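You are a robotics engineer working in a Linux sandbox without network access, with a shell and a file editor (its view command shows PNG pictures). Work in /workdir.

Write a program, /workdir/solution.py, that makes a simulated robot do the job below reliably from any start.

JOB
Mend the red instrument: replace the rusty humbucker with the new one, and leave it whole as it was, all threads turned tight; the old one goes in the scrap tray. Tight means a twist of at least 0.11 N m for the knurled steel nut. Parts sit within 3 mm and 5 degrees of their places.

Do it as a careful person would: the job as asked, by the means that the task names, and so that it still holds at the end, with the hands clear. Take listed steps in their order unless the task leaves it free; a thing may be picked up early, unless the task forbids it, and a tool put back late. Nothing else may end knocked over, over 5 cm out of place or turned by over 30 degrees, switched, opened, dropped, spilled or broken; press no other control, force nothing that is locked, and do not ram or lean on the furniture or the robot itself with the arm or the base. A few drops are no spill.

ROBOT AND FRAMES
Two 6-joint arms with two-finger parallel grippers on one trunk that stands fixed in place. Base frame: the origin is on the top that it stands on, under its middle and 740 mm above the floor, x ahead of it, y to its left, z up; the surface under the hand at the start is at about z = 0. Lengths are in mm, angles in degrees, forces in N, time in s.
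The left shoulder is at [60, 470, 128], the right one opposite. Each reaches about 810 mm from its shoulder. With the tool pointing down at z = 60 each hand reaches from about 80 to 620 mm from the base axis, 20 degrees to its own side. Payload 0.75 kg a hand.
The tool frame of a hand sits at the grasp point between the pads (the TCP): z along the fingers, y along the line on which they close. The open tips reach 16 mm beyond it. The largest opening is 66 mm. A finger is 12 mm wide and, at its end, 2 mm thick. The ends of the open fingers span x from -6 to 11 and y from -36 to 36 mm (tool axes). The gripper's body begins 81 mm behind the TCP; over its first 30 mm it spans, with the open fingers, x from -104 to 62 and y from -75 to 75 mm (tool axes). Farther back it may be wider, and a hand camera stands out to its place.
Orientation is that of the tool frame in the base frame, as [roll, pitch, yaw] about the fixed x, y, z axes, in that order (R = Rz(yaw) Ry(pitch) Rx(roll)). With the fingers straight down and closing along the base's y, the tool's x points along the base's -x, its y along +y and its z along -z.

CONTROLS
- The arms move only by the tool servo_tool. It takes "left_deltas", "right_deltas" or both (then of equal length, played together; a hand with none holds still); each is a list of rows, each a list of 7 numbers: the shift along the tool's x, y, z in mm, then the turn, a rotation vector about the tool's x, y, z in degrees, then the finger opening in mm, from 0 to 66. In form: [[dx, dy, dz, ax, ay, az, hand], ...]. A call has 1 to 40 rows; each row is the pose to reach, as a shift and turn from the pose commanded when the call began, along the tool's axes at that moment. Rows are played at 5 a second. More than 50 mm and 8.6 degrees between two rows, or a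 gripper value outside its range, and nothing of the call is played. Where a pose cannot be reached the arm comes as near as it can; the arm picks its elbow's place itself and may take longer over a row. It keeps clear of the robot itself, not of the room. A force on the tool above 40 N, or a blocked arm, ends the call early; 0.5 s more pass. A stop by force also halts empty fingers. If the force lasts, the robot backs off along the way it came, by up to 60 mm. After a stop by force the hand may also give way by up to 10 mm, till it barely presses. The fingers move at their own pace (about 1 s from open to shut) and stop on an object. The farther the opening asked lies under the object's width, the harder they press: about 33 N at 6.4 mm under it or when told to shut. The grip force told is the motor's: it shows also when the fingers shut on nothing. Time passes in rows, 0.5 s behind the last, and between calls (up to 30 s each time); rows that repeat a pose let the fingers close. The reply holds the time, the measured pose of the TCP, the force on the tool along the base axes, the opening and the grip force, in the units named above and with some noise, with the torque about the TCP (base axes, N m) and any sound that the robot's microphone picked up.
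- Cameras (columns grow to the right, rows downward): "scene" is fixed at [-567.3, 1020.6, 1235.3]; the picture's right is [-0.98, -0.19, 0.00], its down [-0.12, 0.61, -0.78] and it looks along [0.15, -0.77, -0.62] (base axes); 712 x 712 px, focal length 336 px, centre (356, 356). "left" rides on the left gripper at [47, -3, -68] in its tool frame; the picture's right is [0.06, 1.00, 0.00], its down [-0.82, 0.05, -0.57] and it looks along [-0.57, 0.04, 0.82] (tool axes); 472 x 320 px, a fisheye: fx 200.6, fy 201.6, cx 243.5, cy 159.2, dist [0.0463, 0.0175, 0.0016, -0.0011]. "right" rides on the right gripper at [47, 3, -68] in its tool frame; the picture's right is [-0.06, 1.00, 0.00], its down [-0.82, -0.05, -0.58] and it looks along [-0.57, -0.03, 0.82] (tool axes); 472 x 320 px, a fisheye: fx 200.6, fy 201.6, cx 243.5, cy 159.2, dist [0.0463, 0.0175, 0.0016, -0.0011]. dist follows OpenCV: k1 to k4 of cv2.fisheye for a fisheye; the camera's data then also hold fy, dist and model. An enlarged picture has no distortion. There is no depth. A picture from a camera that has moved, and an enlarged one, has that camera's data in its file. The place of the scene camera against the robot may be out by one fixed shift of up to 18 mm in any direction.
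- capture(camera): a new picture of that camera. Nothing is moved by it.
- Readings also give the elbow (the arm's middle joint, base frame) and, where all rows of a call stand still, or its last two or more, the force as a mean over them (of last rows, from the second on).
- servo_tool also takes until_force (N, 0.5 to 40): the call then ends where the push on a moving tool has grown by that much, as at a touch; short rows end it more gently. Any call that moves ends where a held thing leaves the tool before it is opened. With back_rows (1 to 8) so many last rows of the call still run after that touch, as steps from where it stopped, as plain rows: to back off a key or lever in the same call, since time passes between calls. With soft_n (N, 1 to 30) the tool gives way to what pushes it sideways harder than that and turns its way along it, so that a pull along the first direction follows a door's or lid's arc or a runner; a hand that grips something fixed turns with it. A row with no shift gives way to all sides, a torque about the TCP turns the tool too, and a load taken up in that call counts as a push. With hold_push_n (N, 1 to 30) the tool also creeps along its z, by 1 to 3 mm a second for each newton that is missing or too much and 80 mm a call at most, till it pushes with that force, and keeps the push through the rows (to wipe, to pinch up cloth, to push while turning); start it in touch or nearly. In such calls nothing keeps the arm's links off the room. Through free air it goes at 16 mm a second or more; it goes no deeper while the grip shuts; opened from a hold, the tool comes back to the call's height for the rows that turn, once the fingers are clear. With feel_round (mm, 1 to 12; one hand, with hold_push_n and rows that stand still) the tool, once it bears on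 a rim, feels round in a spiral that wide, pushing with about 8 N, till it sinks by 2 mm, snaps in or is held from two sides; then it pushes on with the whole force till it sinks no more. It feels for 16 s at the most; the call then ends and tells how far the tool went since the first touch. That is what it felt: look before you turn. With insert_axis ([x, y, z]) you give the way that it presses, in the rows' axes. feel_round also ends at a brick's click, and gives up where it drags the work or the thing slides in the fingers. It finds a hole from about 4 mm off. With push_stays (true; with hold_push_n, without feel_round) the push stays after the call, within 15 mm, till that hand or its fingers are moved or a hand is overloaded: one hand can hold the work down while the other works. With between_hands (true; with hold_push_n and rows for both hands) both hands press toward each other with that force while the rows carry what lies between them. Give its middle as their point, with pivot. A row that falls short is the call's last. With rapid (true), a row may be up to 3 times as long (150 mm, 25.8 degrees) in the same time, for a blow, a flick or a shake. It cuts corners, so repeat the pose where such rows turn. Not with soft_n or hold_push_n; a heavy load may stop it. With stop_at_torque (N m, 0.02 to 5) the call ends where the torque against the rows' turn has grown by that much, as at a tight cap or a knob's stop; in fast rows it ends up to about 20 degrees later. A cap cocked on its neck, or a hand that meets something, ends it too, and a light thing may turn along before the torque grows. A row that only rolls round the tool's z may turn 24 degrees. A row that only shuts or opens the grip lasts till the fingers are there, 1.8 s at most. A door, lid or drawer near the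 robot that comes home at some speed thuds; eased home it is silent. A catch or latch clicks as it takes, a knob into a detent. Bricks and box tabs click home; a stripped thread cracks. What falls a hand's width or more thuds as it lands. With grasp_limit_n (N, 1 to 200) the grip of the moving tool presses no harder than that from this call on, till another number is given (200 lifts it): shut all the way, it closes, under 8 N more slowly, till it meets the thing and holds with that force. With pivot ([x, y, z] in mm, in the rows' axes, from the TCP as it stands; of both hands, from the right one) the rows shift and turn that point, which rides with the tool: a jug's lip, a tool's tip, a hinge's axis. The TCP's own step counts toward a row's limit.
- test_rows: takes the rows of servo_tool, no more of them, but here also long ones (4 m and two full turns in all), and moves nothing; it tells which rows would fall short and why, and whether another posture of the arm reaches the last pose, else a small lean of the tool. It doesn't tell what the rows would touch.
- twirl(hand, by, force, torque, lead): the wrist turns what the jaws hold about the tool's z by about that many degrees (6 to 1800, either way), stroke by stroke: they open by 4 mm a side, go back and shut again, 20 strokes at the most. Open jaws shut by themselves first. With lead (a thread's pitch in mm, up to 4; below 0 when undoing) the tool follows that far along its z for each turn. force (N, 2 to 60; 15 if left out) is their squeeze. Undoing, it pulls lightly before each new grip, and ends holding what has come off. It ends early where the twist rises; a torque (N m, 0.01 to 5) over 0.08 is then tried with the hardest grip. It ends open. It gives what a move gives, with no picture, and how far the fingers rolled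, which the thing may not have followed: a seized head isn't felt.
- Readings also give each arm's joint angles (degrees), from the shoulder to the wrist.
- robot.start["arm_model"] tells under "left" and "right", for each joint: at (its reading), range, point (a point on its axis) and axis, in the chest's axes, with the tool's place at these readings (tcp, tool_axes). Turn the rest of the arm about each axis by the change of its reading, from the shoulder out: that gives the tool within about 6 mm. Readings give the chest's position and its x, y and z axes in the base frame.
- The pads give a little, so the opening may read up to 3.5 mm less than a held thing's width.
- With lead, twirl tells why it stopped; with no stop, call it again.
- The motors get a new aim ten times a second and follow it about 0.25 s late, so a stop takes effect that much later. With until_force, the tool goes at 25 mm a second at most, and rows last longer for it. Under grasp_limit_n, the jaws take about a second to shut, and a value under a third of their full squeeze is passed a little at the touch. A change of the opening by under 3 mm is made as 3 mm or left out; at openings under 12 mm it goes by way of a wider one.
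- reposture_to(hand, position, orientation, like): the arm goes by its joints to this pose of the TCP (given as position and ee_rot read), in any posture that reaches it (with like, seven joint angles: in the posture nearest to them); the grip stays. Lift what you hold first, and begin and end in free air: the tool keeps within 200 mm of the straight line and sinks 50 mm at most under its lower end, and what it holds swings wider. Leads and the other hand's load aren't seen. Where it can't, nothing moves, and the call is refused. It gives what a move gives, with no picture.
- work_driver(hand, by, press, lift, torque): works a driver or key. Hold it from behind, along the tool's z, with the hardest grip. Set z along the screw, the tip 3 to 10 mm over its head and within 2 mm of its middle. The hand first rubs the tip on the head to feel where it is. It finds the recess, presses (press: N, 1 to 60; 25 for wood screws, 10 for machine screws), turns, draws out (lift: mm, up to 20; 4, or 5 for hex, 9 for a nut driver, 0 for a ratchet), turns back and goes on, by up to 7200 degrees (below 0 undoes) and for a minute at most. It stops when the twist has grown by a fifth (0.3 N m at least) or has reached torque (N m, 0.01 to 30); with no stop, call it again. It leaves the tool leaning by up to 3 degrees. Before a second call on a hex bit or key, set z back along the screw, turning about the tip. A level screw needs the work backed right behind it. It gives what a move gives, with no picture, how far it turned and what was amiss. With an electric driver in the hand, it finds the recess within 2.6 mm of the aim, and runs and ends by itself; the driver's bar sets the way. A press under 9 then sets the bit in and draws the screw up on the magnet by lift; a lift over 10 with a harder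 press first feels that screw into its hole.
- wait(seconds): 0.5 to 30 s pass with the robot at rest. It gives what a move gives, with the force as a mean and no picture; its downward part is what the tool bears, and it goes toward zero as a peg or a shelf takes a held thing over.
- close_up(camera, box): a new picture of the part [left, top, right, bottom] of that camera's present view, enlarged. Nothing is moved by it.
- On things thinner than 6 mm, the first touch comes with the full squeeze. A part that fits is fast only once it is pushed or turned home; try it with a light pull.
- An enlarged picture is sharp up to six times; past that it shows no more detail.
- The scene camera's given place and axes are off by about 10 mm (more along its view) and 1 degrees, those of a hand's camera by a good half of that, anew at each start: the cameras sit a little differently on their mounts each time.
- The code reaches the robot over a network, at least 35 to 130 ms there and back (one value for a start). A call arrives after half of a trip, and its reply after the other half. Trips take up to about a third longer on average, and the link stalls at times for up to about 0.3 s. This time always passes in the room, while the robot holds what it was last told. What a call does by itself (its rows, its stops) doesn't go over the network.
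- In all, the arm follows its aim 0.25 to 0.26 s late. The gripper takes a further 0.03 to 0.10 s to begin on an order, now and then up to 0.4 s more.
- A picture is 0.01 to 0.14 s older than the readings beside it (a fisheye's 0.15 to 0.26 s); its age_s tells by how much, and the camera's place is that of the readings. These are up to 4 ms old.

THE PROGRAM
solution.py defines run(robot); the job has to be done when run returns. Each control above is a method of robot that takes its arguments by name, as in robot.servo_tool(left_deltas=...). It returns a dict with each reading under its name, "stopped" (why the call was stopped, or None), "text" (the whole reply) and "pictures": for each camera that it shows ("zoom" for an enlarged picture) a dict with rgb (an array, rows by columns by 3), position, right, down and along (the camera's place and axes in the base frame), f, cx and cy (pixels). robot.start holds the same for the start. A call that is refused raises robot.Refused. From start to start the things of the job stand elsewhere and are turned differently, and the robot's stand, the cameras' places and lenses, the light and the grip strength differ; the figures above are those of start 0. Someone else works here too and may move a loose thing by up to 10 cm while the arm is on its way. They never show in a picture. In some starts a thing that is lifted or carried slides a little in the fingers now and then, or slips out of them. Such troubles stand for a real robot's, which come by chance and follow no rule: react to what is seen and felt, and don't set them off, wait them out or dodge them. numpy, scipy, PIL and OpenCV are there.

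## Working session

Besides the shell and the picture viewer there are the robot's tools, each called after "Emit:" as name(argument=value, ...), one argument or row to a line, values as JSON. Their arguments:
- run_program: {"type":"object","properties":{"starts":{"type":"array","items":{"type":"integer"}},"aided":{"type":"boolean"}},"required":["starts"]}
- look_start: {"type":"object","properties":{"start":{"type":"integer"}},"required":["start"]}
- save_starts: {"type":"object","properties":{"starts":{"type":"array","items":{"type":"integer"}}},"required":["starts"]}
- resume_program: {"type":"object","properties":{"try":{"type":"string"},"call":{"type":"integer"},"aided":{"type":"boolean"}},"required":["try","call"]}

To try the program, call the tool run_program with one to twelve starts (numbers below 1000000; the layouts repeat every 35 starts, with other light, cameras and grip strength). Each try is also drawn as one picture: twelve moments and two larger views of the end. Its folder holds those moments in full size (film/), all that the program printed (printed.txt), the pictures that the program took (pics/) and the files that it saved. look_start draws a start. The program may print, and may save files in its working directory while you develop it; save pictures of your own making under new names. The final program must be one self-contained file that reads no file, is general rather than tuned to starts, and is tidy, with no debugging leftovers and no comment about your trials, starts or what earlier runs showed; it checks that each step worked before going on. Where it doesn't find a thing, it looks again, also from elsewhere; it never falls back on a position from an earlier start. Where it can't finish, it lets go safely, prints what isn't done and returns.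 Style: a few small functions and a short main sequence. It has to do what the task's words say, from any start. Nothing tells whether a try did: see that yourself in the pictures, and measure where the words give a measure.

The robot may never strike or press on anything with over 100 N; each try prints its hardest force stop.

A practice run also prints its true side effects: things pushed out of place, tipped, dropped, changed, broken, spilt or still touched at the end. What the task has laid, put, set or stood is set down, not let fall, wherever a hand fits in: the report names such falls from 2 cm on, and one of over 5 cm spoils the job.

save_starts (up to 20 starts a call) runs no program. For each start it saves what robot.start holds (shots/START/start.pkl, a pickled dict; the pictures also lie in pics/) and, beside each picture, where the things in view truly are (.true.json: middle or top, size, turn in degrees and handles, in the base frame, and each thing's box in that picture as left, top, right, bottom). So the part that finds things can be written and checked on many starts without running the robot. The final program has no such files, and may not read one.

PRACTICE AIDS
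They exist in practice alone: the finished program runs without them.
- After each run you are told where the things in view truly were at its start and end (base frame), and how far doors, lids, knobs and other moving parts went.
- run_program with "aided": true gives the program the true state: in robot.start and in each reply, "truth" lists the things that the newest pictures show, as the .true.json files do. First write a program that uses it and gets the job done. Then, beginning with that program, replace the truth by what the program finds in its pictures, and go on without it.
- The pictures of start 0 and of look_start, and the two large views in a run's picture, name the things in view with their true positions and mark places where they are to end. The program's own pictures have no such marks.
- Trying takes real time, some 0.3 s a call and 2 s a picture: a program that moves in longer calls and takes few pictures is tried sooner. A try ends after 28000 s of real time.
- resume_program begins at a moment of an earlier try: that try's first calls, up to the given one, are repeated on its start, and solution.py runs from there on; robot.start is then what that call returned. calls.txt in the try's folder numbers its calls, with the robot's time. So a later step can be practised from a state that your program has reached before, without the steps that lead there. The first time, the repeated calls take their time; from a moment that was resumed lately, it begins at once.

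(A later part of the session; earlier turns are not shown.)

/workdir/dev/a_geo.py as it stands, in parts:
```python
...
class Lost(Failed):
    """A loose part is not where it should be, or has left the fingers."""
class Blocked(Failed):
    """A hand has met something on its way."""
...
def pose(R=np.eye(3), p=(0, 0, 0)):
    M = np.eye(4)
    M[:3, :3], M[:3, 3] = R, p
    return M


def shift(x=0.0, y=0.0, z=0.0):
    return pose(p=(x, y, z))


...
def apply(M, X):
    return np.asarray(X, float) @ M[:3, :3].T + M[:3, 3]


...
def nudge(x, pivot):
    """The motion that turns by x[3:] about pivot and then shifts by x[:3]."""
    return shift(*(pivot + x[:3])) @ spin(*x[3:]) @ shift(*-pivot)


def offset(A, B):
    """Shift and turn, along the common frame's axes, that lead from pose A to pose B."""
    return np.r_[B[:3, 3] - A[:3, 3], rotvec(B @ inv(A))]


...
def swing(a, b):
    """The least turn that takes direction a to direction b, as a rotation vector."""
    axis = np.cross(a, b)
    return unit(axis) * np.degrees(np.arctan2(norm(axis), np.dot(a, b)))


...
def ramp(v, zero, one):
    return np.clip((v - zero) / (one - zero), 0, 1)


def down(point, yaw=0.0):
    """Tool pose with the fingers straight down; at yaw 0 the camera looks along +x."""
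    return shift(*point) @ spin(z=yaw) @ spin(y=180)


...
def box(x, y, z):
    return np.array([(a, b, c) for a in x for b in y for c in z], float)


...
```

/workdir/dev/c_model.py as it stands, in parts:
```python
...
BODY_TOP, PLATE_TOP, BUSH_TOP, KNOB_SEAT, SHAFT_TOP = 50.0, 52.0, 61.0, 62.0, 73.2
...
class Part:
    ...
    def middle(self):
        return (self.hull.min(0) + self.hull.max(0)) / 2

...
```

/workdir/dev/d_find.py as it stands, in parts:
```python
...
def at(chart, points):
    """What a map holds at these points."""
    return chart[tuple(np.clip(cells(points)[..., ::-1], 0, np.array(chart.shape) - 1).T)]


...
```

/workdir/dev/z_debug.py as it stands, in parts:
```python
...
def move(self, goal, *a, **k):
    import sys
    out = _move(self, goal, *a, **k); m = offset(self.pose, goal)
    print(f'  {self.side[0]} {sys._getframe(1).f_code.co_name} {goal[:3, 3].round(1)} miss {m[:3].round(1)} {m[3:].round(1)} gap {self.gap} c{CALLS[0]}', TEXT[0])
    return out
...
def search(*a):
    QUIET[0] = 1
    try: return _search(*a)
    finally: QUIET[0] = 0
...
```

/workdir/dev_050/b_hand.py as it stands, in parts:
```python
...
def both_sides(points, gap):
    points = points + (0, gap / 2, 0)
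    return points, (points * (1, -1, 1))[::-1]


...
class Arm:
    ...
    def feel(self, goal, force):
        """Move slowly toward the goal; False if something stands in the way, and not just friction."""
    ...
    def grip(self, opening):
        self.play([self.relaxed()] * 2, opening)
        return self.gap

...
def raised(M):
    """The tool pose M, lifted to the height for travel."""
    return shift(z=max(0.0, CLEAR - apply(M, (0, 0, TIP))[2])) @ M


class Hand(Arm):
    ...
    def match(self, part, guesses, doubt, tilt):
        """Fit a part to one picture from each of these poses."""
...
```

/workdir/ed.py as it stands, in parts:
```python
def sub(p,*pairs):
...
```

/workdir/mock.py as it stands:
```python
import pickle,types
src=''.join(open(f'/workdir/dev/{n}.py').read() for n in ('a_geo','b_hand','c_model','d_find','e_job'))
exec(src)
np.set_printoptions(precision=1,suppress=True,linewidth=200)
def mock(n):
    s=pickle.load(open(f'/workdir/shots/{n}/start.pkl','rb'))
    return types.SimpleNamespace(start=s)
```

```bash
cd /workdir && cat dev/e_job.py
```

```text
# ---------------------------------------------------------------- handling parts

TIGHT = 0.115                       # N m
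FRICTION_TORQUE = 0.025             # what the turning wrist reads without a load


class Bench:
    """The two hands, the instrument's pose G, and the loose parts."""

    def __init__(self, robot):
        self.left, self.right = self.hands = [Hand(robot, side) for side in ("left", "right")]
        self.left.team = self.right.team = self.hands
        self.G, self.model = None, closed_model
        self.plate, self.rusty, self.new, self.tray = map(replace, (COVER, RUSTY, NEW, TRAY))
        self.clutter = covered([])                  # where unknown things stand on the mat
        self.nuts, self.knobs = [replace(NUT) for _ in POSTS], [replace(KNOB) for _ in POSTS[:2]]

    def fix(self, hand, views=None):
        return hand.fix(self.model, self.G, views)

    def hand_for(self, part):
        """The left hand, or the right one where the part lies too far for it; the other is kept away."""
        far = norm(part.pose[:2, 3] - self.left.pivots[1, :2]) > 560
        hand, other = self.hands[::-1] if far else self.hands
        rest(other)
        return hand

    def lying(self, but=None):
        """The parts that are known to lie somewhere."""
        parts = [self.plate, self.rusty, self.new, self.tray, *self.nuts, *self.knobs]
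        return [part for part in parts if part.pose is not None and part not in (but, self.left.part, self.right.part)]

    def obstacles(self, but=None):
        return [part.outline() for part in self.lying(but)] + [apply(self.G, top) for top in (BODY, *SHAFTS, *FITTINGS)]

    def floor(self):
        """A map of the height at which things come to rest."""
        return covered([apply(self.G, BODY)]) * BODY_TOP

    def search(self, hand, part):
        """Find a part from above, beginning where it was seen last."""
        last = [] if part.pose is None else [part.pose]
        near = apply(part.pose, part.middle)[:2] if last else np.array([260, -260])
        others = [other for other in self.lying(part) if other not in (self.plate, self.tray)]
        fitted = covered([apply(self.G, top) for top in FITTINGS])
        taken, floor, best = fitted | covered([other.outline() for other in others]), self.floor(), (0.6 * SURE, None)
        chance = 1 / (1 + (norm(GRID - near, axis=-1) / 120) ** 2) if last else floor == 0

        def merit(match):
            if any(other.model is part.model and part.distance(other.pose, match.pose) < 12 for other in others):
                return 0
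            middle, up = apply(match.pose, part.middle), match.pose[:3, 2]
            misled = sum(part.distance(lead, match.pose) < 9 and lead[:3, 2] @ up > 0.8 for lead in part.leads)
            aslant = ramp(abs(wrap(norm(swing(up, (0, 0, 1))), 90)), 6, 14)
            return match.evidence * at(chance, middle) ** 0.15 - 0.5 * (misled + aslant) - at(fitted, middle)

        hand.rise()
        here = [hand.pose] if last and norm(hand.pose[:2, 3] - near) < 90 else []
        for lookout in [*here, *lookouts(hand, near)]:
            hand.travel(lookout, None if hand.part else 66)
            views = hand.look_around()
            self.fix(hand, views)
            height = floor + 0.7 * np.ptp(part.hull[:, 2])
            allowed = chance * ~taken * View(hand.lens, hand.pose @ hand.eye).shows(relief(height))
            for M in last + [*likely_places(top_view(views, height), part, allowed, 10)]:
                for _ in range(2):                  # once more from a promising match, which may be a mirror image
                    ways = postures(part, M, at(floor, apply(M, part.middle)))
                    match = max(hand.match(part, ways, 8, 10 if last else 3), key=merit)
                    if merit(match) <= best[0]:
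                        break
                    _, M = best = merit(match), match.pose
                if best[0] > 1.2 * SURE:
                    break
            if best[0] > SURE:
                break
        if best[1] is None:
            raise Failed(f"the {part.name} is nowhere to be seen")
        part.pose, part.leads = best[1], (*part.leads, best[1])

    def free_spot(self, hand, room, *grasps):
        """A pose on the bare mat, with so much room round it, where the hand can use these grasps."""
        wish = apply(self.G, (-120, 190, 0) if hand is self.left else (-140, -330, 0))[:2]
        for lookout in lookouts(hand, wish):
            hand.travel(lookout)
            views = hand.look_around()
            self.fix(hand, views)
            rgb, taken = top_view(views, 0), covered(self.obstacles())
            hue, distance = rgb / (rgb.sum(-1, keepdims=True) + 1), norm(GRID - wish, axis=-1)
            mat = np.median(hue[rgb.any(-1) & ~taken & (distance < 150)], axis=0)
            bare = (norm(cv2.blur(hue, (3, 3)) - mat, axis=-1) < 0.05) & ~taken
            self.clutter = np.where(rgb.any(-1), ~bare & ~taken, self.clutter)
            free = cv2.distanceTransform(bare.astype(np.uint8), cv2.DIST_L2, 5) * CELL > room
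            free &= (GRID[..., 0] > 170) & (distance < 200)
            while free.any():
                place = GRID[free][distance[free].argmin()]
                for turn in (0, 50, -50, 100, -100):
                    spot = shift(*place) @ spin(z=heading(self.G) + turn)
                    points = apply(spot @ grasps[0], hand_shape(30))
                    if at(bare, points[points[:, 2] < 45]).all() and (
                            clearance(points, self.obstacles()) > 4 and all(hand.can_reach(spot @ g) for g in grasps)):
                        return spot
                free &= norm(GRID - place, axis=-1) > 20
        raise Failed("there is no free spot on the mat")

    def way_station(self, hand, part, grasp):
        """Where to set a part down that is held so, in order to take it again squarely."""
        posture = righted(part, grasp)
        return self.free_spot(hand, part.width + 16, posture @ grasp, part.grasp) @ posture

    def choose_grasp(self, hand, part):
        """The plainest grasp of a loose part that is in reach and has room for the fingers."""
        def awkwardness(way):
            points = apply(way[2], hand_shape(part.width + 12))
            return way[0] + 4 * (part.round and at(self.clutter, points[abs(points[:, 2] - 45) < 20]).any())

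        hull, obstacles = apply(part.pose, part.hull), self.obstacles(part)
        ways = sorted(grasps(part, max(hull[:, 2].min(), at(self.floor(), hull.mean(0)))), key=awkwardness)
        for need in (4.0, 1.0, -2.0):
            for _, lying, goal in ways:
                for opening in part.span(inv(lying) @ goal) + np.array([12, 9]):
                    if clearance(apply(goal, hand_shape(opening)), obstacles) > need and hand.can_reach(goal):
                        part.pose = lying
                        return inv(lying) @ goal, opening
        raise Lost(f"the {part.name} lies out of the {hand.side} hand's reach")

    def approach(self, hand, part, grasp, opening):
        """Bring the open fingers round a part, looking again on the way."""
        depth = TIP - apply(inv(grasp), part.hull)[:, 2].min()
        for back, doubt in ((60, 9), (min(depth, 14) + 8, 3)):
            hand.travel(part.pose @ grasp @ shift(z=-back), opening)
            if part.pose[2, 3] + part.top > BODY_TOP:
                self.fix(hand)
            seen = hand.see(part, part.pose, doubt)
            if seen is None:
                raise Lost(f"the {part.name} is not where it was")
            part.pose = seen
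        hand.reach(part.pose @ grasp, (1.0, 1.5))

    def take(self, hand, part, grasp, opening):
        self.approach(hand, part, grasp, opening)
        excess = hand.grip(0) - part.span(grasp)
        held = inv(hand.pose) @ part.pose
        across = held[:3, abs(held[1, :3]).argmax()]
        slant, middle = swing(across * np.sign(across[1]), (0, 1, 0)), apply(held, part.middle)
        if not -2.5 < excess < 2.5 + norm(slant) / 8:
            raise Lost(f"the fingers missed the {part.name}")
        if excess < 1 and part is not self.plate:   # the fingers have centred it and lie flat on its flanks
            held = nudge(np.r_[0, -middle[1], 0, slant], middle) @ held
        hand.part, hand.held = part, held
        hand.move(shift(z=30) @ hand.pose, pace=3)
        if part is not self.plate:
            hand.see_held()

    def unscrew(self, hand, nut):
        """Turn a nut off its post, stroke by stroke, and lift it clear."""
        for height in (100, 72):
            hand.travel(nut.seat @ shift(z=height - 54) @ nut.grasp, 28)
            if not self.fix(hand):
                raise Failed("the instrument is not where it was")
        hand.reach(nut.seat @ shift(z=2) @ nut.grasp, (1, 1.5))
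        home = hand.joints[5]
        for stroke in range(12):
            hand.part = None
            regrip(hand, nut.seat[:2, 3], PLATE_TOP + min(2.8 + 0.8 * stroke, 6.6), -165)
            hand.roll(165, rise=0.9)
            hand.part, hand.held = nut, inv(nut.grasp)
            if stroke > 5 and hand.feel(shift(z=9) @ hand.pose, 12):
                hand.feel(shift(z=22) @ hand.pose, 12)
                hand.roll(home)
                return hand.see_held()
        hand.part = None
        raise Failed("the nut does not come off its thread")

    def pick_up(self, hand, part):
        """Take a part by its plain grasp; where it lies badly for that, first move it to a free spot."""
        if part is self.plate:
            return self.take(hand, part, part.grasp, part.width + 14)
        if part in self.nuts and norm(offset(part.seat, part.pose)[:3] * (1, 1, 0.3)) < 3.5:
            return self.unscrew(hand, part)
        for _ in range(4):
            grasp, opening = self.choose_grasp(hand, part)
            if part is self.rusty or norm(offset(grasp, part.grasp) * (1, 1, 0.4, 1, 1, 1)) < 1.5:
                return self.take(hand, part, grasp, opening)
            spot = self.way_station(hand, part, grasp)
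            self.take(hand, part, grasp, opening)
            self.set_down(hand, spot)
        raise Failed(f"the {part.name} cannot be taken squarely")

    def release(self, hand):
        """Open the fingers and draw them back."""
        if hand.part:
            hand.part.pose = hand.pose @ hand.held
        hand.part = None
        hand.grip(min(max(hand.opening, hand.gap + 11), 66))
        if raised(hand.pose)[2, 3] > hand.pose[2, 3] + 15:
            hand.move(hand.pose @ shift(z=-40), pace=10)

    def set_down(self, hand, spot):
        part, goal = hand.part, spot @ inv(hand.held)
        hand.travel(shift(z=30) @ goal)
        if hand.feel(shift(z=-20) @ goal, 6):
            raise Failed(f"the {part.name} found nothing to rest on")
        self.release(hand)
        seen = hand.see(part, part.pose, 4)
        if seen is None:
            raise Lost(f"the {part.name} is not where it was set down")
        part.pose = seen

    def handle(self, hand, part, deliver):
        """Take a part and deliver it; whenever it gets away, find it and begin again."""
        for attempt in range(6):
            try:
                if attempt and hand.part is not part:
                    self.release(hand)
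                    self.search(hand, part)
                    if part.round and self.hand_for(part) is not hand:
                        break
                elif attempt:
                    hand.rise()
                    if part not in (self.plate, self.rusty) and hand.holds_askew():
                        self.set_down(hand, self.way_station(hand, part, inv(hand.held)))
                if hand.part is not part:
                    self.pick_up(hand, part)
                return deliver()
            except (Lost, Blocked) as trouble:
                print("Trying again:", trouble)
        raise Lost(f"the {hand.side} hand does not get hold of the {part.name}")

    def insert(self, hand, seat, entry, watcher=None, point=(0, 0, 0)):
        """Lower the held part onto its seat, step by step; where it catches on a rim, aim again or feel round."""
        def observe():
            if not watcher:
                self.fix(hand)
            hand.see_held(watcher)

        def goal(height):
            return shift(z=height) @ seat @ inv(hand.held)

        def miss():
            return offset(seat @ shift(*point), hand.pose @ hand.held @ shift(*point))

        def seated():
            return norm(miss()[:2]) < 3 and miss()[2] < hand.part.slack

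        def lower():
            for height in range(entry - 7, 2, -7):
                hand.home_in(goal(height), (0.9, 2), apply(hand.held, point))
                hand.see_held(watcher)
                if miss()[2] > height + 3.5 or norm(miss()[3:5]) > 4:
                    return
            hand.feel(goal(-1), 8)

        hand.travel(goal(entry + 22))
        observe()
        for attempt in range(6):
            if not watcher and hand.holds_askew():
                raise Blocked(f"the {hand.part.name} has turned in the fingers")
            for height, within in ((entry + 4, (1.5, 2.5)), (entry, (0.7, 1.5))):
                hand.reach(goal(height), within, apply(hand.held, point))
                observe()
            lower()
            upright = (hand.aim[:3, :3].T @ (0, 0, -1)).tolist()
            if attempt and not seated():
                hand.press(5, feel_round=3, insert_axis=upright)
            if seated():
                hand.press(5, insert_axis=upright)
                hand.see_held(watcher)
                if seated():
                    return
            hand.move(shift(z=entry + 6 - miss()[2]) @ hand.pose, pace=4)
            hand.see_held(watcher)
        raise Blocked(f"the {hand.part.name} does not go into its place")

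    def check_seated(self, hand, part):
        for doubt in (2, 4):
            seen = hand.see(part, part.seat, doubt)
            miss = np.inf if seen is None else abs(offset(part.seat, seen)[:3]) / (3, 3, part.slack)
            if np.max(miss) < 1:
                part.pose = seen
                return
            hand.move(shift(z=25) @ hand.pose)
            self.fix(hand)
        raise Lost(f"the {part.name} does not sit in its place")

    def lay_out(self, G):
        """Note where the instrument stands, with each of its parts in place."""
        self.G = G
        seats = [np.eye(4), PICKUP_SEAT, *[shift(*post, PLATE_TOP) for post in POSTS],
                 *[shift(*post, KNOB_SEAT) for post in POSTS[:2]]]
        for part, seat in zip([self.plate, self.rusty, *self.nuts, *self.knobs], seats):
            part.pose = part.seat = G @ seat
        self.new.seat = self.rusty.seat


def rest(hand):
    goal = down((300, 260 if hand.side == "left" else -280, 220))
    if norm(offset(hand.pose, goal)) > 30:
        hand.travel(goal)


def regrip(hand, axis, height, angle, ahead=0.0):
    """Turn the open fingers back to this wrist angle and shut them on the nut, so far ahead of the TCP."""
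    for step, amount, slack in ((hand.grip, 28, 3.0), (hand.roll, angle, 1.3)):
        before = hand.joints
        step(amount)
        hand.sag[1:3] -= 0.5 * (hand.joints - before)[1:3]      # how the free arm creeps tells its sag
        goal = down((*axis, height + TIP), heading(hand.pose)) @ shift(x=-ahead)
        miss = offset(hand.pose, goal)
        if norm(miss[:2]) > slack or not -slack < miss[2] < 1.5:
            hand.reach(goal, (1, 1.3))
    if abs(hand.grip(0) - NUT.width) > 2.5:
        raise Lost("the nut is not on its post")


def screw_down(hand, axis):
    """Turn a nut down its thread, in small steps once it resists; returns the twist that it took."""
    for stroke in range(5):
        regrip(hand, axis, PLATE_TOP + 6.8 - 0.8 * stroke, 165)
        hand.roll(-165, rise=-0.9)
    twists, taken = [0.0], [0.0]
    for _ in range(7):
        regrip(hand, axis, PLATE_TOP + 3.3, 165, ahead=1.3)
        crept = 0.0                                             # how far the pads have rolled off the nut
        while hand.joints[5] > -153 and -3 < crept < 1:
            before, step = hand.pose, 4 if max(twists[-4:]) > 0.06 else 12
            hand.roll(hand.joints[5] - step, rise=-step / 360)
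            twists.append(hand.readings["wrist_torque"][2] - FRICTION_TORQUE)
            taken.append(max(taken[-1], np.mean(twists[-2:])))
            crept += (inv(before) @ hand.pose)[0, 3] * (step == 4)
            if taken[-1] > 1.6 * TIGHT or len(taken) > 30 and taken[-30] > TIGHT:
                return taken[-1]
    return taken[-1]


# ---------------------------------------------------------------- the steps of the job

def find_instrument(bench):
    hand = bench.left
    for arm in bench.hands:
        rest(arm)
        for lean in (0, 20, -15):
            arm.move(arm.pose @ spin(y=-lean))
            if arm.calibrate():
                break
        else:
            raise Failed(f"the {arm.side} camera does not show the fingers")
    for lookout in lookouts(hand, (360, 60)):
        hand.travel(lookout)
        views = hand.look_around()
        for M in likely_places(top_view(views, PLATE_TOP), COVER, 1, 2):
            if hand.fix(closed_model, M, views):
                break
        else:
            continue
        # The wrist's reading may be degrees out, so take the instrument's heading from a move along it.
        ends = []
        for place in ((-90, 170, 170), (-90, 40, 150)):
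            hand.travel(M @ down(place))
            if hand.fix(closed_model, M):
                ends.append((hand.read[:3, 3], hand.pose[:3, 3]))
        if len(ends) == 2:
            (read, seen), (read_to, seen_to) = ends
            turn = np.degrees(np.angle(complex(*(read_to - read)[:2]) / complex(*(seen_to - seen)[:2])))
            correction = nudge(np.r_[(read_to - seen_to)[:2], 0, 0, 0, turn], seen_to)
            hand.error = offset(hand.read, correction @ hand.pose)
            return bench.lay_out(correction @ M)
    raise Failed("the red instrument is nowhere to be seen")


def find_supplies(bench):
    rest(bench.left)
    bench.search(bench.right, bench.tray)
    bench.search(bench.right, bench.new)


def take_off(bench, parts, post):
    """Take a knob or a nut off its post and set it on the mat."""
    hand, part = bench.hand_for(parts[post]), parts[post]
    spot = bench.free_spot(hand, 38, part.grasp)
    bench.handle(hand, part, lambda: bench.set_down(hand, spot))


def hold_plate_aside(bench):
    hand = bench.left
    hand.travel(bench.G @ shift(-40, 210, 64) @ inv(hand.held))


def lift_plate(bench):
    def aside():
        bench.model = open_model
        hold_plate_aside(bench)
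    rest(bench.right)
    bench.handle(bench.left, bench.plate, aside)


def scrap_rusty(bench):
    hand, tray = bench.right, bench.tray

    def into_tray():
        for _ in range(4):
            turn = min(tray.turns, key=lambda turn: abs(wrap(heading(tray.pose) + turn + 90)))
            spot = tray.pose @ spin(z=turn) @ hand.part.laid(down((0, 0, 0)) @ hand.held, np.array([0, -12, 4]))
            hand.travel(raised(spot @ inv(hand.held)))
            seen = hand.see(tray, tray.pose, 9)
            if seen is None:
                bench.search(hand, tray)
            elif norm(offset(tray.pose, seen)[:2]) < 20:
                spot, tray.pose = seen @ inv(tray.pose) @ spot, seen
                return bench.set_down(hand, spot)
            else:
                tray.pose = seen
        raise Failed("the scrap tray does not stay put")
    bench.handle(hand, bench.rusty, into_tray)


def fit_new(bench):
    hand = bench.right

    def into_cavity():
        bench.insert(hand, bench.new.seat, 17)
        bench.release(hand)
        bench.fix(hand)
        bench.check_seated(hand, bench.new)
    bench.handle(hand, bench.new, into_cavity)


def refit_plate(bench):
    hand, watcher = bench.left, bench.right
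    for place in ((-126, -117, 170), (-110, -140, 190), (-140, -100, 160)):
        watcher.travel(bench.G @ down(place, 60), 66)
        watcher.anchor()
        if bench.fix(watcher):
            break
    else:
        raise Failed("the instrument is not where it was")

    def onto_posts():
        bench.insert(hand, bench.G, 29, watcher, (*POSTS[1], PLATE_TOP))
        bench.release(hand)
        bench.check_seated(watcher, bench.plate)
    bench.handle(hand, bench.plate, onto_posts)
    bench.model = closed_model


def do_up_nut(bench, k):
    hand, nut = bench.hand_for(bench.nuts[k]), bench.nuts[k]

    def onto_thread():
        bench.insert(hand, shift(z=5) @ nut.seat, 20 if k < 2 else 8)
        axis, home, hand.part = (hand.pose @ hand.held)[:2, 3], hand.joints[5], None
        nut.pose = nut.seat
        twist = screw_down(hand, axis)
        hand.anchor()
        bench.release(hand)
        hand.roll(home)
        bench.fix(hand)
        if twist < TIGHT:
            raise Lost(f"the nut took a twist of only {twist:.2f} N m")
        bench.check_seated(hand, nut)
    bench.handle(hand, nut, onto_thread)


def push_knob_on(bench, k):
    hand, knob = bench.hand_for(bench.knobs[k]), bench.knobs[k]
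    knob.seat = shift(*bench.nuts[k].pose[:2, 3], KNOB_SEAT) @ spin(z=heading(bench.G))

    def onto_shaft():
        bench.insert(hand, shift(z=0.5) @ knob.seat, 15)
        bench.release(hand)
        bench.fix(hand)
        bench.check_seated(hand, knob)
        top = shift(*knob.pose[:2, 3], KNOB_SEAT + knob.top) @ down((2.5, 0, TIP), heading(bench.G))
        for force in (23, 28, 30):
            hand.move(shift(z=12) @ top, 6)
            hand.reach(shift(z=4) @ top, (1, 2))
            hand.feel(shift(z=-3) @ top, 6)
            snapped = "heard" in hand.press(force, 2)["text"]
            hand.move(shift(z=25) @ top, pace=10)
            if snapped:
                hand.grip(30)
                bench.fix(hand)
                return bench.check_seated(hand, knob)
        raise Failed("the knob does not snap home")
    bench.handle(hand, knob, onto_shaft)


def clear_hands(bench):
    for hand in bench.hands:
        rest(hand)


def pull_knob(bench, post):
    take_off(bench, bench.knobs, post)


def undo_nut(bench, post):
    take_off(bench, bench.nuts, post)


STEPS = [("find the instrument", find_instrument),
         ("find the scrap tray and the new humbucker", find_supplies),
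         *[(f"pull knob {k + 1} off", pull_knob, k) for k in range(2)],
         *[(f"undo nut {k + 1}", undo_nut, k) for k in range(3)],
         ("lift the scratch plate", lift_plate),
         ("lay the rusty humbucker in the scrap tray", scrap_rusty),
         ("set the new humbucker in", fit_new),
         ("put the scratch plate back", refit_plate),
         *[(f"do nut {k + 1} up tight", do_up_nut, k) for k in range(3)],
         *[(f"push knob {k + 1} on", push_knob_on, k) for k in range(2)],
         ("clear the hands", clear_hands)]


def carry_out(bench, step, *arguments):
    """Do a step; begin it again if a hand meets something or loses its load on the way."""
    for _ in range(3):
        try:
            return step(bench, *arguments)
        except (Lost, Blocked) as trouble:
            print("Beginning the step again:", trouble)
    step(bench, *arguments)


def let_go(bench, hand):
    """Lower what the hand holds until it rests, open the fingers and draw back."""
    with suppress(Failed, hand.robot.Refused):
        if hand.part:
            height = apply(hand.pose @ hand.held, hand.part.hull)[:, 2].min()
            hand.feel(shift(z=-height - 10) @ hand.pose, 8)
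    with suppress(Failed, hand.robot.Refused):
        bench.release(hand)
        hand.rise()


def run(robot):
    bench = Bench(robot)
    for k, (_, *step) in enumerate(STEPS):
        try:
            carry_out(bench, *step)
        except (Failed, robot.Refused) as trouble:
            for hand in bench.hands:
                let_go(bench, hand)
            print(f"Stopped: {trouble}. Not done:", "; ".join(name for name, *_ in STEPS[k:]))
            return
    print("The humbucker is replaced and the instrument is whole again.")
```

```bash
cd /workdir && cat dev/z_debug.py; cat drops.sh build.sh sm.sh st.sh ed.py
```

```text
# ---------------------------------------------------------------- DEV ONLY
import pickle, base64, types, copy
np.set_printoptions(precision=2, suppress=True, linewidth=200)
LOG, MOVES = [], []
_fit, _move, _look = fit, Arm.move, Hand.picture
def fit(views, model, M, pivot, sigma, reach, **k):
    out = _fit(views, model, M, pivot, sigma, reach, **k)
    d = out[0] @ inv(M); pv = np.asarray(pivot, float)
    if not QUIET[0] or out.evidence > 2.5: print(f'   fit {getattr(model, "__name__", "?")} #{[getattr(v, "id", -1) for v in views]} share {out[1]:.2f} ev {out.evidence:.1f} d', apply(d, pv) - pv, rotvec(d))
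    for v in views:
        if hasattr(v, 'id') and v.id < len(LOG):
            LOG[v.id]['fits'].append(dict(name=getattr(model, '__name__', '?'), M0=M, M=out[0], share=out[1], ev=out.evidence, camera=v.camera, pivot=pv, sigma=sigma, reach=reach, hidden=LOG[v.id]['fits'][0]['hidden'] if LOG[v.id]['fits'] else np.packbits(v.hidden),
                                          edges=[] if QUIET[0] and out.evidence < 1.5 else [apply(out[0], e[0]).astype(np.float32) for e in model(apply(inv(out[0]), v.camera[:3, 3]), v)]))
    return out
def move(self, goal, *a, **k):
    import sys
    out = _move(self, goal, *a, **k); m = offset(self.pose, goal)
    print(f'  {self.side[0]} {sys._getframe(1).f_code.co_name} {goal[:3, 3].round(1)} miss {m[:3].round(1)} {m[3:].round(1)} gap {self.gap} c{CALLS[0]}', TEXT[0])
    return out
TEXT, QUIET = [''], [0]
_search = Bench.search
def search(*a):
    QUIET[0] = 1
    try: return _search(*a)
    finally: QUIET[0] = 0
Bench.search = search
DROP, RNG, DROPS = [None, 0], [None], {}
def look(self, *a, **k):
    v = _look(self, *a, **k); v.id = len(LOG)
    LOG.append(dict(side=self.side, pic=dict(v.lens, rgb=cv2.imencode('.png' if not QUIET[0] else '.jpg', v.lens['rgb'], [cv2.IMWRITE_JPEG_QUALITY, 95, cv2.IMWRITE_JPEG_SAMPLING_FACTOR, cv2.IMWRITE_JPEG_SAMPLING_FACTOR_444])[1]), camera=v.camera, read=self.read, pose=self.pose, eye=self.eye, gap=self.gap, fits=[], tag=TAG[0], truth=LAST[0].get('truth'), joints=self.joints, call=CALLS[0]))
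    return v
_rows = Arm.play
def rows(self, *a, **k):
    import sys
    who = sys._getframe(1).f_code.co_name
    if self.part and DROP[0] is not None and who == 'move' and set(k) <= {'opening'} and sys._getframe(3).f_code.co_name in ('travel', 'rise', 'take'):
        aims, here = a[0], self.aim
        for n, M in enumerate(aims):
            DROP[0] -= norm(offset(here, M)[:3]); here = M
            if DROP[0] < 0:
                DROP[0] = None if not DROP[1] else RNG[0].uniform(20, 300); DROP[1] = max(DROP[1] - 1, 0)
                rr = self.rows(aims[:n + 1]); key = list(rr)[0]
                if norm(rr[key][0][:3]) > 45: DROP[0] = 0; break
                for r in rr[key][max(n - 1, 0):]: r[6] = min(self.gap + 6, 66)
                self.call(self.robot.servo_tool, **rr); self.aim = aims[n]
                print('DROPPED', self.part.name, 'at', self.pose[:3, 3].round(), 'c', CALLS[0])
                _rows(self, [self.aim] * 2) if self.gap > self.part.width + 4 else 0; return _rows(self, [self.aim] * 2, 0)
    out = _rows(self, *a, **k); TEXT[0] = extra(out)[:150]
    MOVES.append(dict(side=self.side, aim=self.aim, read=self.read, q=self.solve(self.read), qa=self.solve(self.aim), F=out[self.side + '_ft_force'], T=out[self.side + '_wrist_torque'], by=who, tag=TAG[0], text=extra(out)))
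    if who not in ('move', 'tune'):
        print(f'  {self.side[0]} {who} at {self.pose[:3, 3].round(1)} j6 {self.joints[5]} F {out[self.side + "_ft_force"]} Tz {out[self.side + "_wrist_torque"][2]} gap {self.gap} c{CALLS[0]}', TEXT[0])
    return out
Arm.move, Hand.picture, Arm.play = move, look, rows
def traced(owner, name, show=lambda a, out: ''):
    f = getattr(owner, name) if owner else globals()[name]
    def g(*a, **k):
        out = f(*a, **k); print(f' > {name}', show(a, out)); return out
    setattr(owner, name, g) if owner else globals().__setitem__(name, g)
def brief(M): return None if M is None else np.r_[M[:3, 3], heading(M), norm(swing(M[:3, 2], (0, 0, 1)))].round(1)
traced(Arm, 'tune', lambda a, o: f'{a[0].side} sag {a[0].sag} friction {a[0].friction}')
traced(Hand, 'fix', lambda a, o: f'{o} {a[0].error}')
traced(Bench, 'search', lambda a, o: f'{a[2].name} {brief(a[2].pose)} mid {apply(a[2].pose, a[2].middle).round()} true {truth({"nut": "knurled steel nut", "knob": "dome knob"}.get(a[2].name, a[2].name), a[2].pose[:3, 3])}')
traced(Bench, 'free_spot', lambda a, o: brief(o))
traced(Bench, 'choose_grasp', lambda a, o: f'{brief(a[2].pose)} {offset(a[2].grasp, o[0])} {o[1]}')
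traced(Bench, 'check_seated', lambda a, o: f'{a[2].name} {offset(a[2].seat, a[2].pose)}')
traced(Hand, 'see_held', lambda a, o: f'{o} {offset(inv(a[0].part.grasp), a[0].held)}')
traced(None, 'screw_down', lambda a, o: f'{o:.3f}')
TAG, CALLS, LAST, CHECK = [''], [0], [{}], {}
def tag(t): TAG[0] = t; print('==', t, 'call', CALLS[0])
def extra(reply):
    return ' | '.join(l for l in reply['text'].split('\n') if not l.startswith(("stops so far", 'left_', 'right_', 'chest', 'time_s', 'left joints', 'right joints')))
def truth(name, near=None):
    T = LAST[0].get('truth') or []; T = T['things'] if isinstance(T, dict) else T
    T = [t for t in T if t['name'] == name and 'centre' in t]
    if near is not None: T = sorted(T, key=lambda t: norm(np.array(t['centre'][:2]) - near[:2]))[:1]
    return [(t['centre'], t['yaw'], t['tilt'], t['foot_top_z']) for t in T]
class Spy:
    def __init__(s, robot): s.__dict__['r'] = robot
    def __getattr__(s, n):
        f = getattr(s.r, n)
        if n in ('start', 'Refused'): return f
        def g(**k):
            CALLS[0] += 1
            LAST[0] = f(**k)
            return LAST[0]
        return g
class P(pickle.Pickler):
    def persistent_id(s, o):
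        if isinstance(o, Spy): return 'robot'
        if isinstance(o, np.ndarray) and o.ndim == 3 and o.shape[2] == 3 and o.shape[0] > 100: return ('im',) + o.shape
        if isinstance(o, type) and globals().get(o.__name__) is o: return ('g', o.__name__)
        if isinstance(o, types.FunctionType) and globals().get(o.__name__) is o: return ('g', o.__name__)
def freeze(o):
    import io; b = io.BytesIO(); P(b).dump(o); return b.getvalue()
def thaw(b, robot):
    import io
    class U(pickle.Unpickler):
        def persistent_load(s, p):
            return robot if p == 'robot' else globals()[p[1]] if p[0] == 'g' else np.zeros(p[1:], np.uint8)
    return U(io.BytesIO(b)).load()
RESUME, STOP, SEED = None, (), 0
def steps():
    names = 'find supplies pull0 pull1 undo0 undo1 undo2 lift scrap new refit nut0 nut1 nut2 knob0 knob1 clear'.split()
    return [(n, *s[1:]) for n, s in zip(names, STEPS)]
def t_new(bench):
    hand = bench.right; rest(bench.left)
    spot = bench.free_spot(hand, 62, NEW.grasp)
    def deliver():
        hand.travel(shift(z=39) @ bench.new.seat @ inv(hand.held)); bench.set_down(hand, spot)
    bench.handle(hand, bench.new, deliver)
def run(robot):
    robot = Spy(robot)
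    try:
        if RESUME:
            name, CALLS[0], blob = RESUME
            job = thaw(base64.b64decode(blob), robot)
            todo = steps()[[s[0] for s in steps()].index(name):]
        else:
            job, todo = Bench(robot), steps()
        for name, step, *args in todo:
            tag(name)
            CHECK[name] = (CALLS[0], freeze(job))
            if name in STOP: break
            if RNG[0] is None: RNG[0] = np.random.default_rng(int(abs(robot.start['pictures']['left']['rgb'].sum() if 'left' in robot.start.get('pictures', {}) else CALLS[0])) + SEED)
            DROP[:] = [None, 0]
            if name in DROPS and RNG[0].uniform() < DROPS[name][0]: DROP[:] = [RNG[0].uniform(*DROPS[name][1:3]), DROPS[name][3]]
            carry_out(job, step, *args)
        print('FINISHED')
    except Failed as e:
        import traceback; print('FAILED', TAG[0], e, '||', extra(LAST[0])[:300], [f.name for f in traceback.extract_tb(e.__traceback__)])
    except Exception:
        import traceback; print('FAILED CRASH', TAG[0], traceback.format_exc())
    finally:
        pickle.dump(LOG, open('log.pkl', 'wb'))
        pickle.dump(MOVES, open('moves.pkl', 'wb'))
        pickle.dump(CHECK, open('check.pkl', 'wb'))
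        print('. ' * 5 + '\n' * 3000)
#!/bin/bash
# drops.sh P : build with self-made drops in every step (dev only)
cd /workdir; ./build.sh $2
cat >> solution.py <<F
P_ = $1
DROPS = dict(pull0=(P_,15,280,0), pull1=(P_,15,280,0), undo0=(P_,10,280,0), undo1=(P_,10,280,0), undo2=(P_,10,280,0), lift=(P_,10,200,0), scrap=(P_,10,280,0),
             new=(P_,10,380,0), refit=(P_,10,250,0), nut0=(P_,10,330,0), nut1=(P_,10,330,0), nut2=(P_,10,330,0), knob0=(P_,10,330,0), knob1=(P_,10,330,0))
F
#!/bin/bash
# build.sh [STOP step]
cd /workdir; cat dev/a_geo.py dev/b_hand.py dev/c_model.py dev/d_find.py dev/e_job.py dev/z_debug.py > solution.py
[ -n "$1" ] && echo "STOP = ('$1',)" >> solution.py
python3 -c "exec(open('solution.py').read())"
#!/bin/bash
# sm.sh RUNPREFIX : one line per start + troubles
for d in /workdir/runs/$1_start*; do echo "$(basename $d): $(grep -E 'FAILED|FINISHED' $d/printed.txt | head -1 | sed 's/||.*\[/ [/' | cut -c1-260) [$(grep '^==' $d/printed.txt | tail -1)] $(grep '> screw_down' $d/printed.txt | awk '{printf "%s ",$3}') $(grep -c 'heard: snap' $d/printed.txt) snaps $(grep -o 'heard: [a-z ]*' $d/printed.txt | grep -v 'snap\|pop' | tr '\n' ' ')"; awk '/^== /{t=$2} /^Trying|^Beginning|see_held False|^DROPPED/{print "   ",t,$0} /> search/{if(t!="supplies")print "   ",t,$0}' $d/printed.txt | grep -v 'Trying again.*slipped' | sed 's/False.*/False/; s/  */ /g; s/\.0\b//g; s/Trying again: the//; s/ > search [a-z ]*\[/ found [/' | cut -c1-150 | uniq -c | sed 's/^ *1 //'; grep -A25 'CRASH' $d/printed.txt | grep -v '^$' | tail -7; done
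#!/bin/bash
# st.sh RUN_startN TAG [width]: compact log of one step
awk -v T="$2" '/^== /{f=($2==T)} f' /workdir/runs/$1/printed.txt | grep -v '^$' | grep -v 'fit closed_model\|fit open_model' | sed 's/stopped in row/SIR/; s/the force on the tool changed by as much as was asked.*//; s/  */ /g' | awk 'function fl(){if(n==1)printf "%s\n",line; else if(n>1){run=run" "last":"best}; n=0} function fr(){if(run!="")print "  (best ev"run")"; run=""} / fit /{id=$3; if(id==last){if($7+0>best+0)best=$7; n++; next} fl(); last=id;best=$7;n=1;line=$0; next} {fl(); fr(); last=""; print}' | cut -c1-${3:-150}
def sub(p,*pairs):
    p='/workdir/dev/'+p+'.py';s=open(p).read()
    for a,b in pairs:
        if isinstance(a,tuple):
            i=s.index(a[0]);j=s.index(a[1],i);s=s[:i]+b+s[j:]
        else:
            assert a in s,a
            s=s.replace(a,b)
    open(p,'w').write(s)
```

```bash
cd /workdir && cat > q23.py <<'F'
import re,glob,sys
import numpy as np
for d in sorted(glob.glob('runs/04[89]_start*')+glob.glob('runs/05[01]_start*')):
    try: L=open(d+'/printed.txt').read().split('\n')
    except: continue
    tag='';out=[]
    for i,l in enumerate(L):
        if l.startswith('== '): tag=l.split()[1]
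        if tag.startswith('nut') and ' press at ' in l:
            z=float(re.search(r'\[(.*?)\]',l).group(1).split()[2])
            for j in range(i+1,min(i+8,len(L))):
                if '> see_held' in L[j]:
                    o=[float(v) for v in re.search(r'\[(.*?)\]',L[j]).group(1).split()]
                    nxt=L[j+1]
                    tw=next((m.split()[2] for m in L[j:j+900] if '> screw_down' in m),'-')
                    if 'grip' in nxt: out.append(f'{tag}:{z-18-o[2]:.1f}({tw})')
                    break
    print(d[5:],*out)
F
python3 q23.py; du -sh runs; df -h /workdir | tail -1
```

```text
048_start16 nut0:56.7(0.185)
049_start10 nut0:58.4(0.185) nut1:56.6(0.210) nut1:56.6(0.210) nut2:56.3(0.205)
049_start12
049_start13 nut0:56.5(0.190) nut1:55.8(0.185) nut2:56.2(0.190)
049_start14 nut0:57.8(0.200) nut1:55.6(0.185) nut2:56.2(0.185)
049_start17 nut0:57.0(0.190) nut1:56.1(0.195) nut1:57.4(0.195) nut2:56.0(0.190)
049_start19 nut0:58.1(0.195) nut1:56.4(0.185) nut2:57.1(0.190)
049_start20 nut0:58.0(0.190) nut1:55.8(0.195) nut2:56.1(0.190)
049_start23 nut0:57.2(0.185) nut1:56.8(0.185) nut2:55.9(0.195)
049_start28 nut0:57.7(0.175) nut1:57.1(0.185) nut1:56.3(0.185) nut2:56.6(0.185)
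049_start29
049_start4 nut0:57.2(0.210) nut1:56.1(0.205) nut2:56.1(0.190)
049_start7 nut0:57.2(0.195) nut1:55.8(0.190) nut1:55.7(0.190) nut2:56.1(0.195)
050_start12
050_start21
050_start22
050_start24
050_start25
050_start30
050_start32
050_start34
051_start101 nut0:57.3(0.175) nut1:58.0(0.205) nut2:56.7(0.200)
051_start102 nut0:56.0(0.210) nut1:55.9(0.185) nut2:56.2(0.215)
051_start103 nut0:56.7(0.185) nut1:56.4(0.190) nut2:56.6(0.225)
051_start104 nut0:57.0(0.200) nut1:56.4(0.210) nut2:56.0(0.200) nut2:56.0(0.200)
051_start105 nut0:52.8(0.050) nut0:51.5(0.080) nut0:51.7(0.040) nut0:52.9(0.040)
051_start106 nut0:56.4(0.185) nut1:56.1(0.205) nut2:56.1(0.220)
051_start107 nut0:58.4(0.185) nut1:51.5(-) nut1:51.3(0.020) nut1:52.0(0.030)
051_start108 nut0:55.9(0.200)
11G	runs
/dev/vda        252G   14G   68G  18% /
```

```bash
cd /workdir && cp -r dev dev_052 && cat > p1.py <<'F'
from ed import sub
sub('a_geo',
 ('def wrap(angle', '''def slant(M):
    """How far a pose is from standing upright, lying on its side or lying upside down."""
    return abs(wrap(norm(swing(M[:3, 2], (0, 0, 1))), 90))


def wrap(angle'''))
sub('b_hand',
 ('''    return np.concatenate([*both_sides(np.concatenate(flank), gap), box((-104, -20, 62), (-75, 0, 75), (-81,))])''',
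  '''    body = box(np.linspace(-104, 62, 7), np.linspace(-75, 75, 7), (-81,))
    return np.concatenate([*both_sides(np.concatenate(flank), gap), body])'''))
sub('c_model',
 ('''    def distance(self, A, B):''','''    def turned_over(self, M):
        return M @ nudge(np.r_[0, 0, 0, 180, 0, 0], self.middle)

    def distance(self, A, B):'''))
sub('d_find',
 ('(0, 76, 97), (1.5, 8, 36)', '(0, 80), (1.5, 9)'),
 ('range(60, 0, -5)', 'range(50, 0, -5)'))
sub('e_job',
 ('''            aslant = ramp(abs(wrap(norm(swing(up, (0, 0, 1))), 90)), 6, 14)
''','''            aslant = ramp(slant(match.pose), 6, 14)
'''),
 ('''        part.pose, part.leads = best[1], (*part.leads, best[1])
''','''        found, part.leads = best[1], (*part.leads, best[1])
        reverse = part in self.nuts and found[:3, 2] @ part.pose[:3, 2] < 0     # a nut's two faces look alike
        part.pose = part.turned_over(found) if reverse else found
'''),
 ('''                    if at(bare, points[points[:, 2] < 45]).all() and (''',
  '''                    if not at(self.clutter, points[points[:, 2] < 65]).any() and ('''),
 ('''        slant, middle = swing(across * np.sign(across[1]), (0, 1, 0)), apply(held, part.middle)
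        if not -2.5 < excess < 2.5 + norm(slant) / 8:''','''        skew, middle = swing(across * np.sign(across[1]), (0, 1, 0)), apply(held, part.middle)
        if not -2.5 < excess < 2.5 + norm(skew) / 8:'''),
 ('''nudge(np.r_[0, -middle[1], 0, slant], middle) @ held
        hand.part, hand.held = part, held''','''nudge(np.r_[0, -middle[1], 0, skew], middle) @ held
        hand.part, hand.held, part.leads = part, held, ()'''),
 ('''        if part in self.nuts and norm(offset(part.seat, part.pose)[:3] * (1, 1, 0.3)) < 3.5:''',
  '''        if part in self.nuts and part.pose[2, 2] > 0 and norm(offset(part.seat, part.pose)[:3] * (1, 1, 0.3)) < 3.5:'''),
 ('''        hand.part = None
        hand.grip(min(max(hand.opening, hand.gap + 11), 66))
        if raised(hand.pose)[2, 3] > hand.pose[2, 3] + 15:
            hand.move(hand.pose @ shift(z=-40), pace=10)
''','''        hand.part = None
        if hand.opening < 10:
            hand.grip(min(hand.gap + 11, 66))
            if raised(hand.pose)[2, 3] > hand.pose[2, 3] + 15:
                with suppress(Blocked):
                    hand.move(hand.pose @ shift(z=-40), pace=10)
'''),
 ('''        if seen is None:
            raise Lost(f"the {part.name} is not where it was set down")''','''        if seen is None or slant(seen) > 15:
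            raise Lost(f"the {part.name} does not lie as it was set down")'''),
 ('''        axis, home, hand.part = (hand.pose @ hand.held)[:2, 3], hand.joints[5], None
''','''        *axis, height = (hand.pose @ hand.held)[:3, 3]
        if height < PLATE_TOP + 2.3:
            hand.held = nut.turned_over(hand.held)
            hand.feel(shift(z=30) @ hand.pose, 12)
            raise Blocked("the nut slides over the thread, so it is upside down")
        home, hand.part = hand.joints[5], None
'''))
F
python3 p1.py && ./build.sh && cat q15.py
```

```text
exec(open('/workdir/mock.py').read())
import time
for P in (KNOB,NUT,NEW,COVER):
    print(P.name,'depth',TIP - apply(inv(P.grasp), P.hull)[:, 2].min(), 'old', P.top - P.grasp[2, 3] + TIP)
for P,tilts in ((KNOB,[(0,90,0),(90,0,0),(0,-90,0),(0,180,0)]),(NUT,[(0,90,0)]),(NEW,[(90,0,0),(-90,0,0),(180,0,0),(0,25,0),(25,0,0),(0,90,0)])):
    for t in tilts:
        p=replace(P);p.pose=p.laid(spin(*t),np.array([250,0,0.]));t0=time.time();W=sorted(grasps(p,0),key=lambda w:w[0])
        for c,lying,goal in W[:2]:
            g=inv(lying)@goal;R=righted(p,g)
            print(P.name,t,len(W),f'{time.time()-t0:.1f}s cost {c:.1f} lean',lean_of(goal),'head',round(wrap(heading(goal))),'span',p.span(g),'righted',rotvec(R),'lean',lean_of(R@g),'low',apply(R@g,hand_shape(p.span(g)+11))[:,2].min().round(1))
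```

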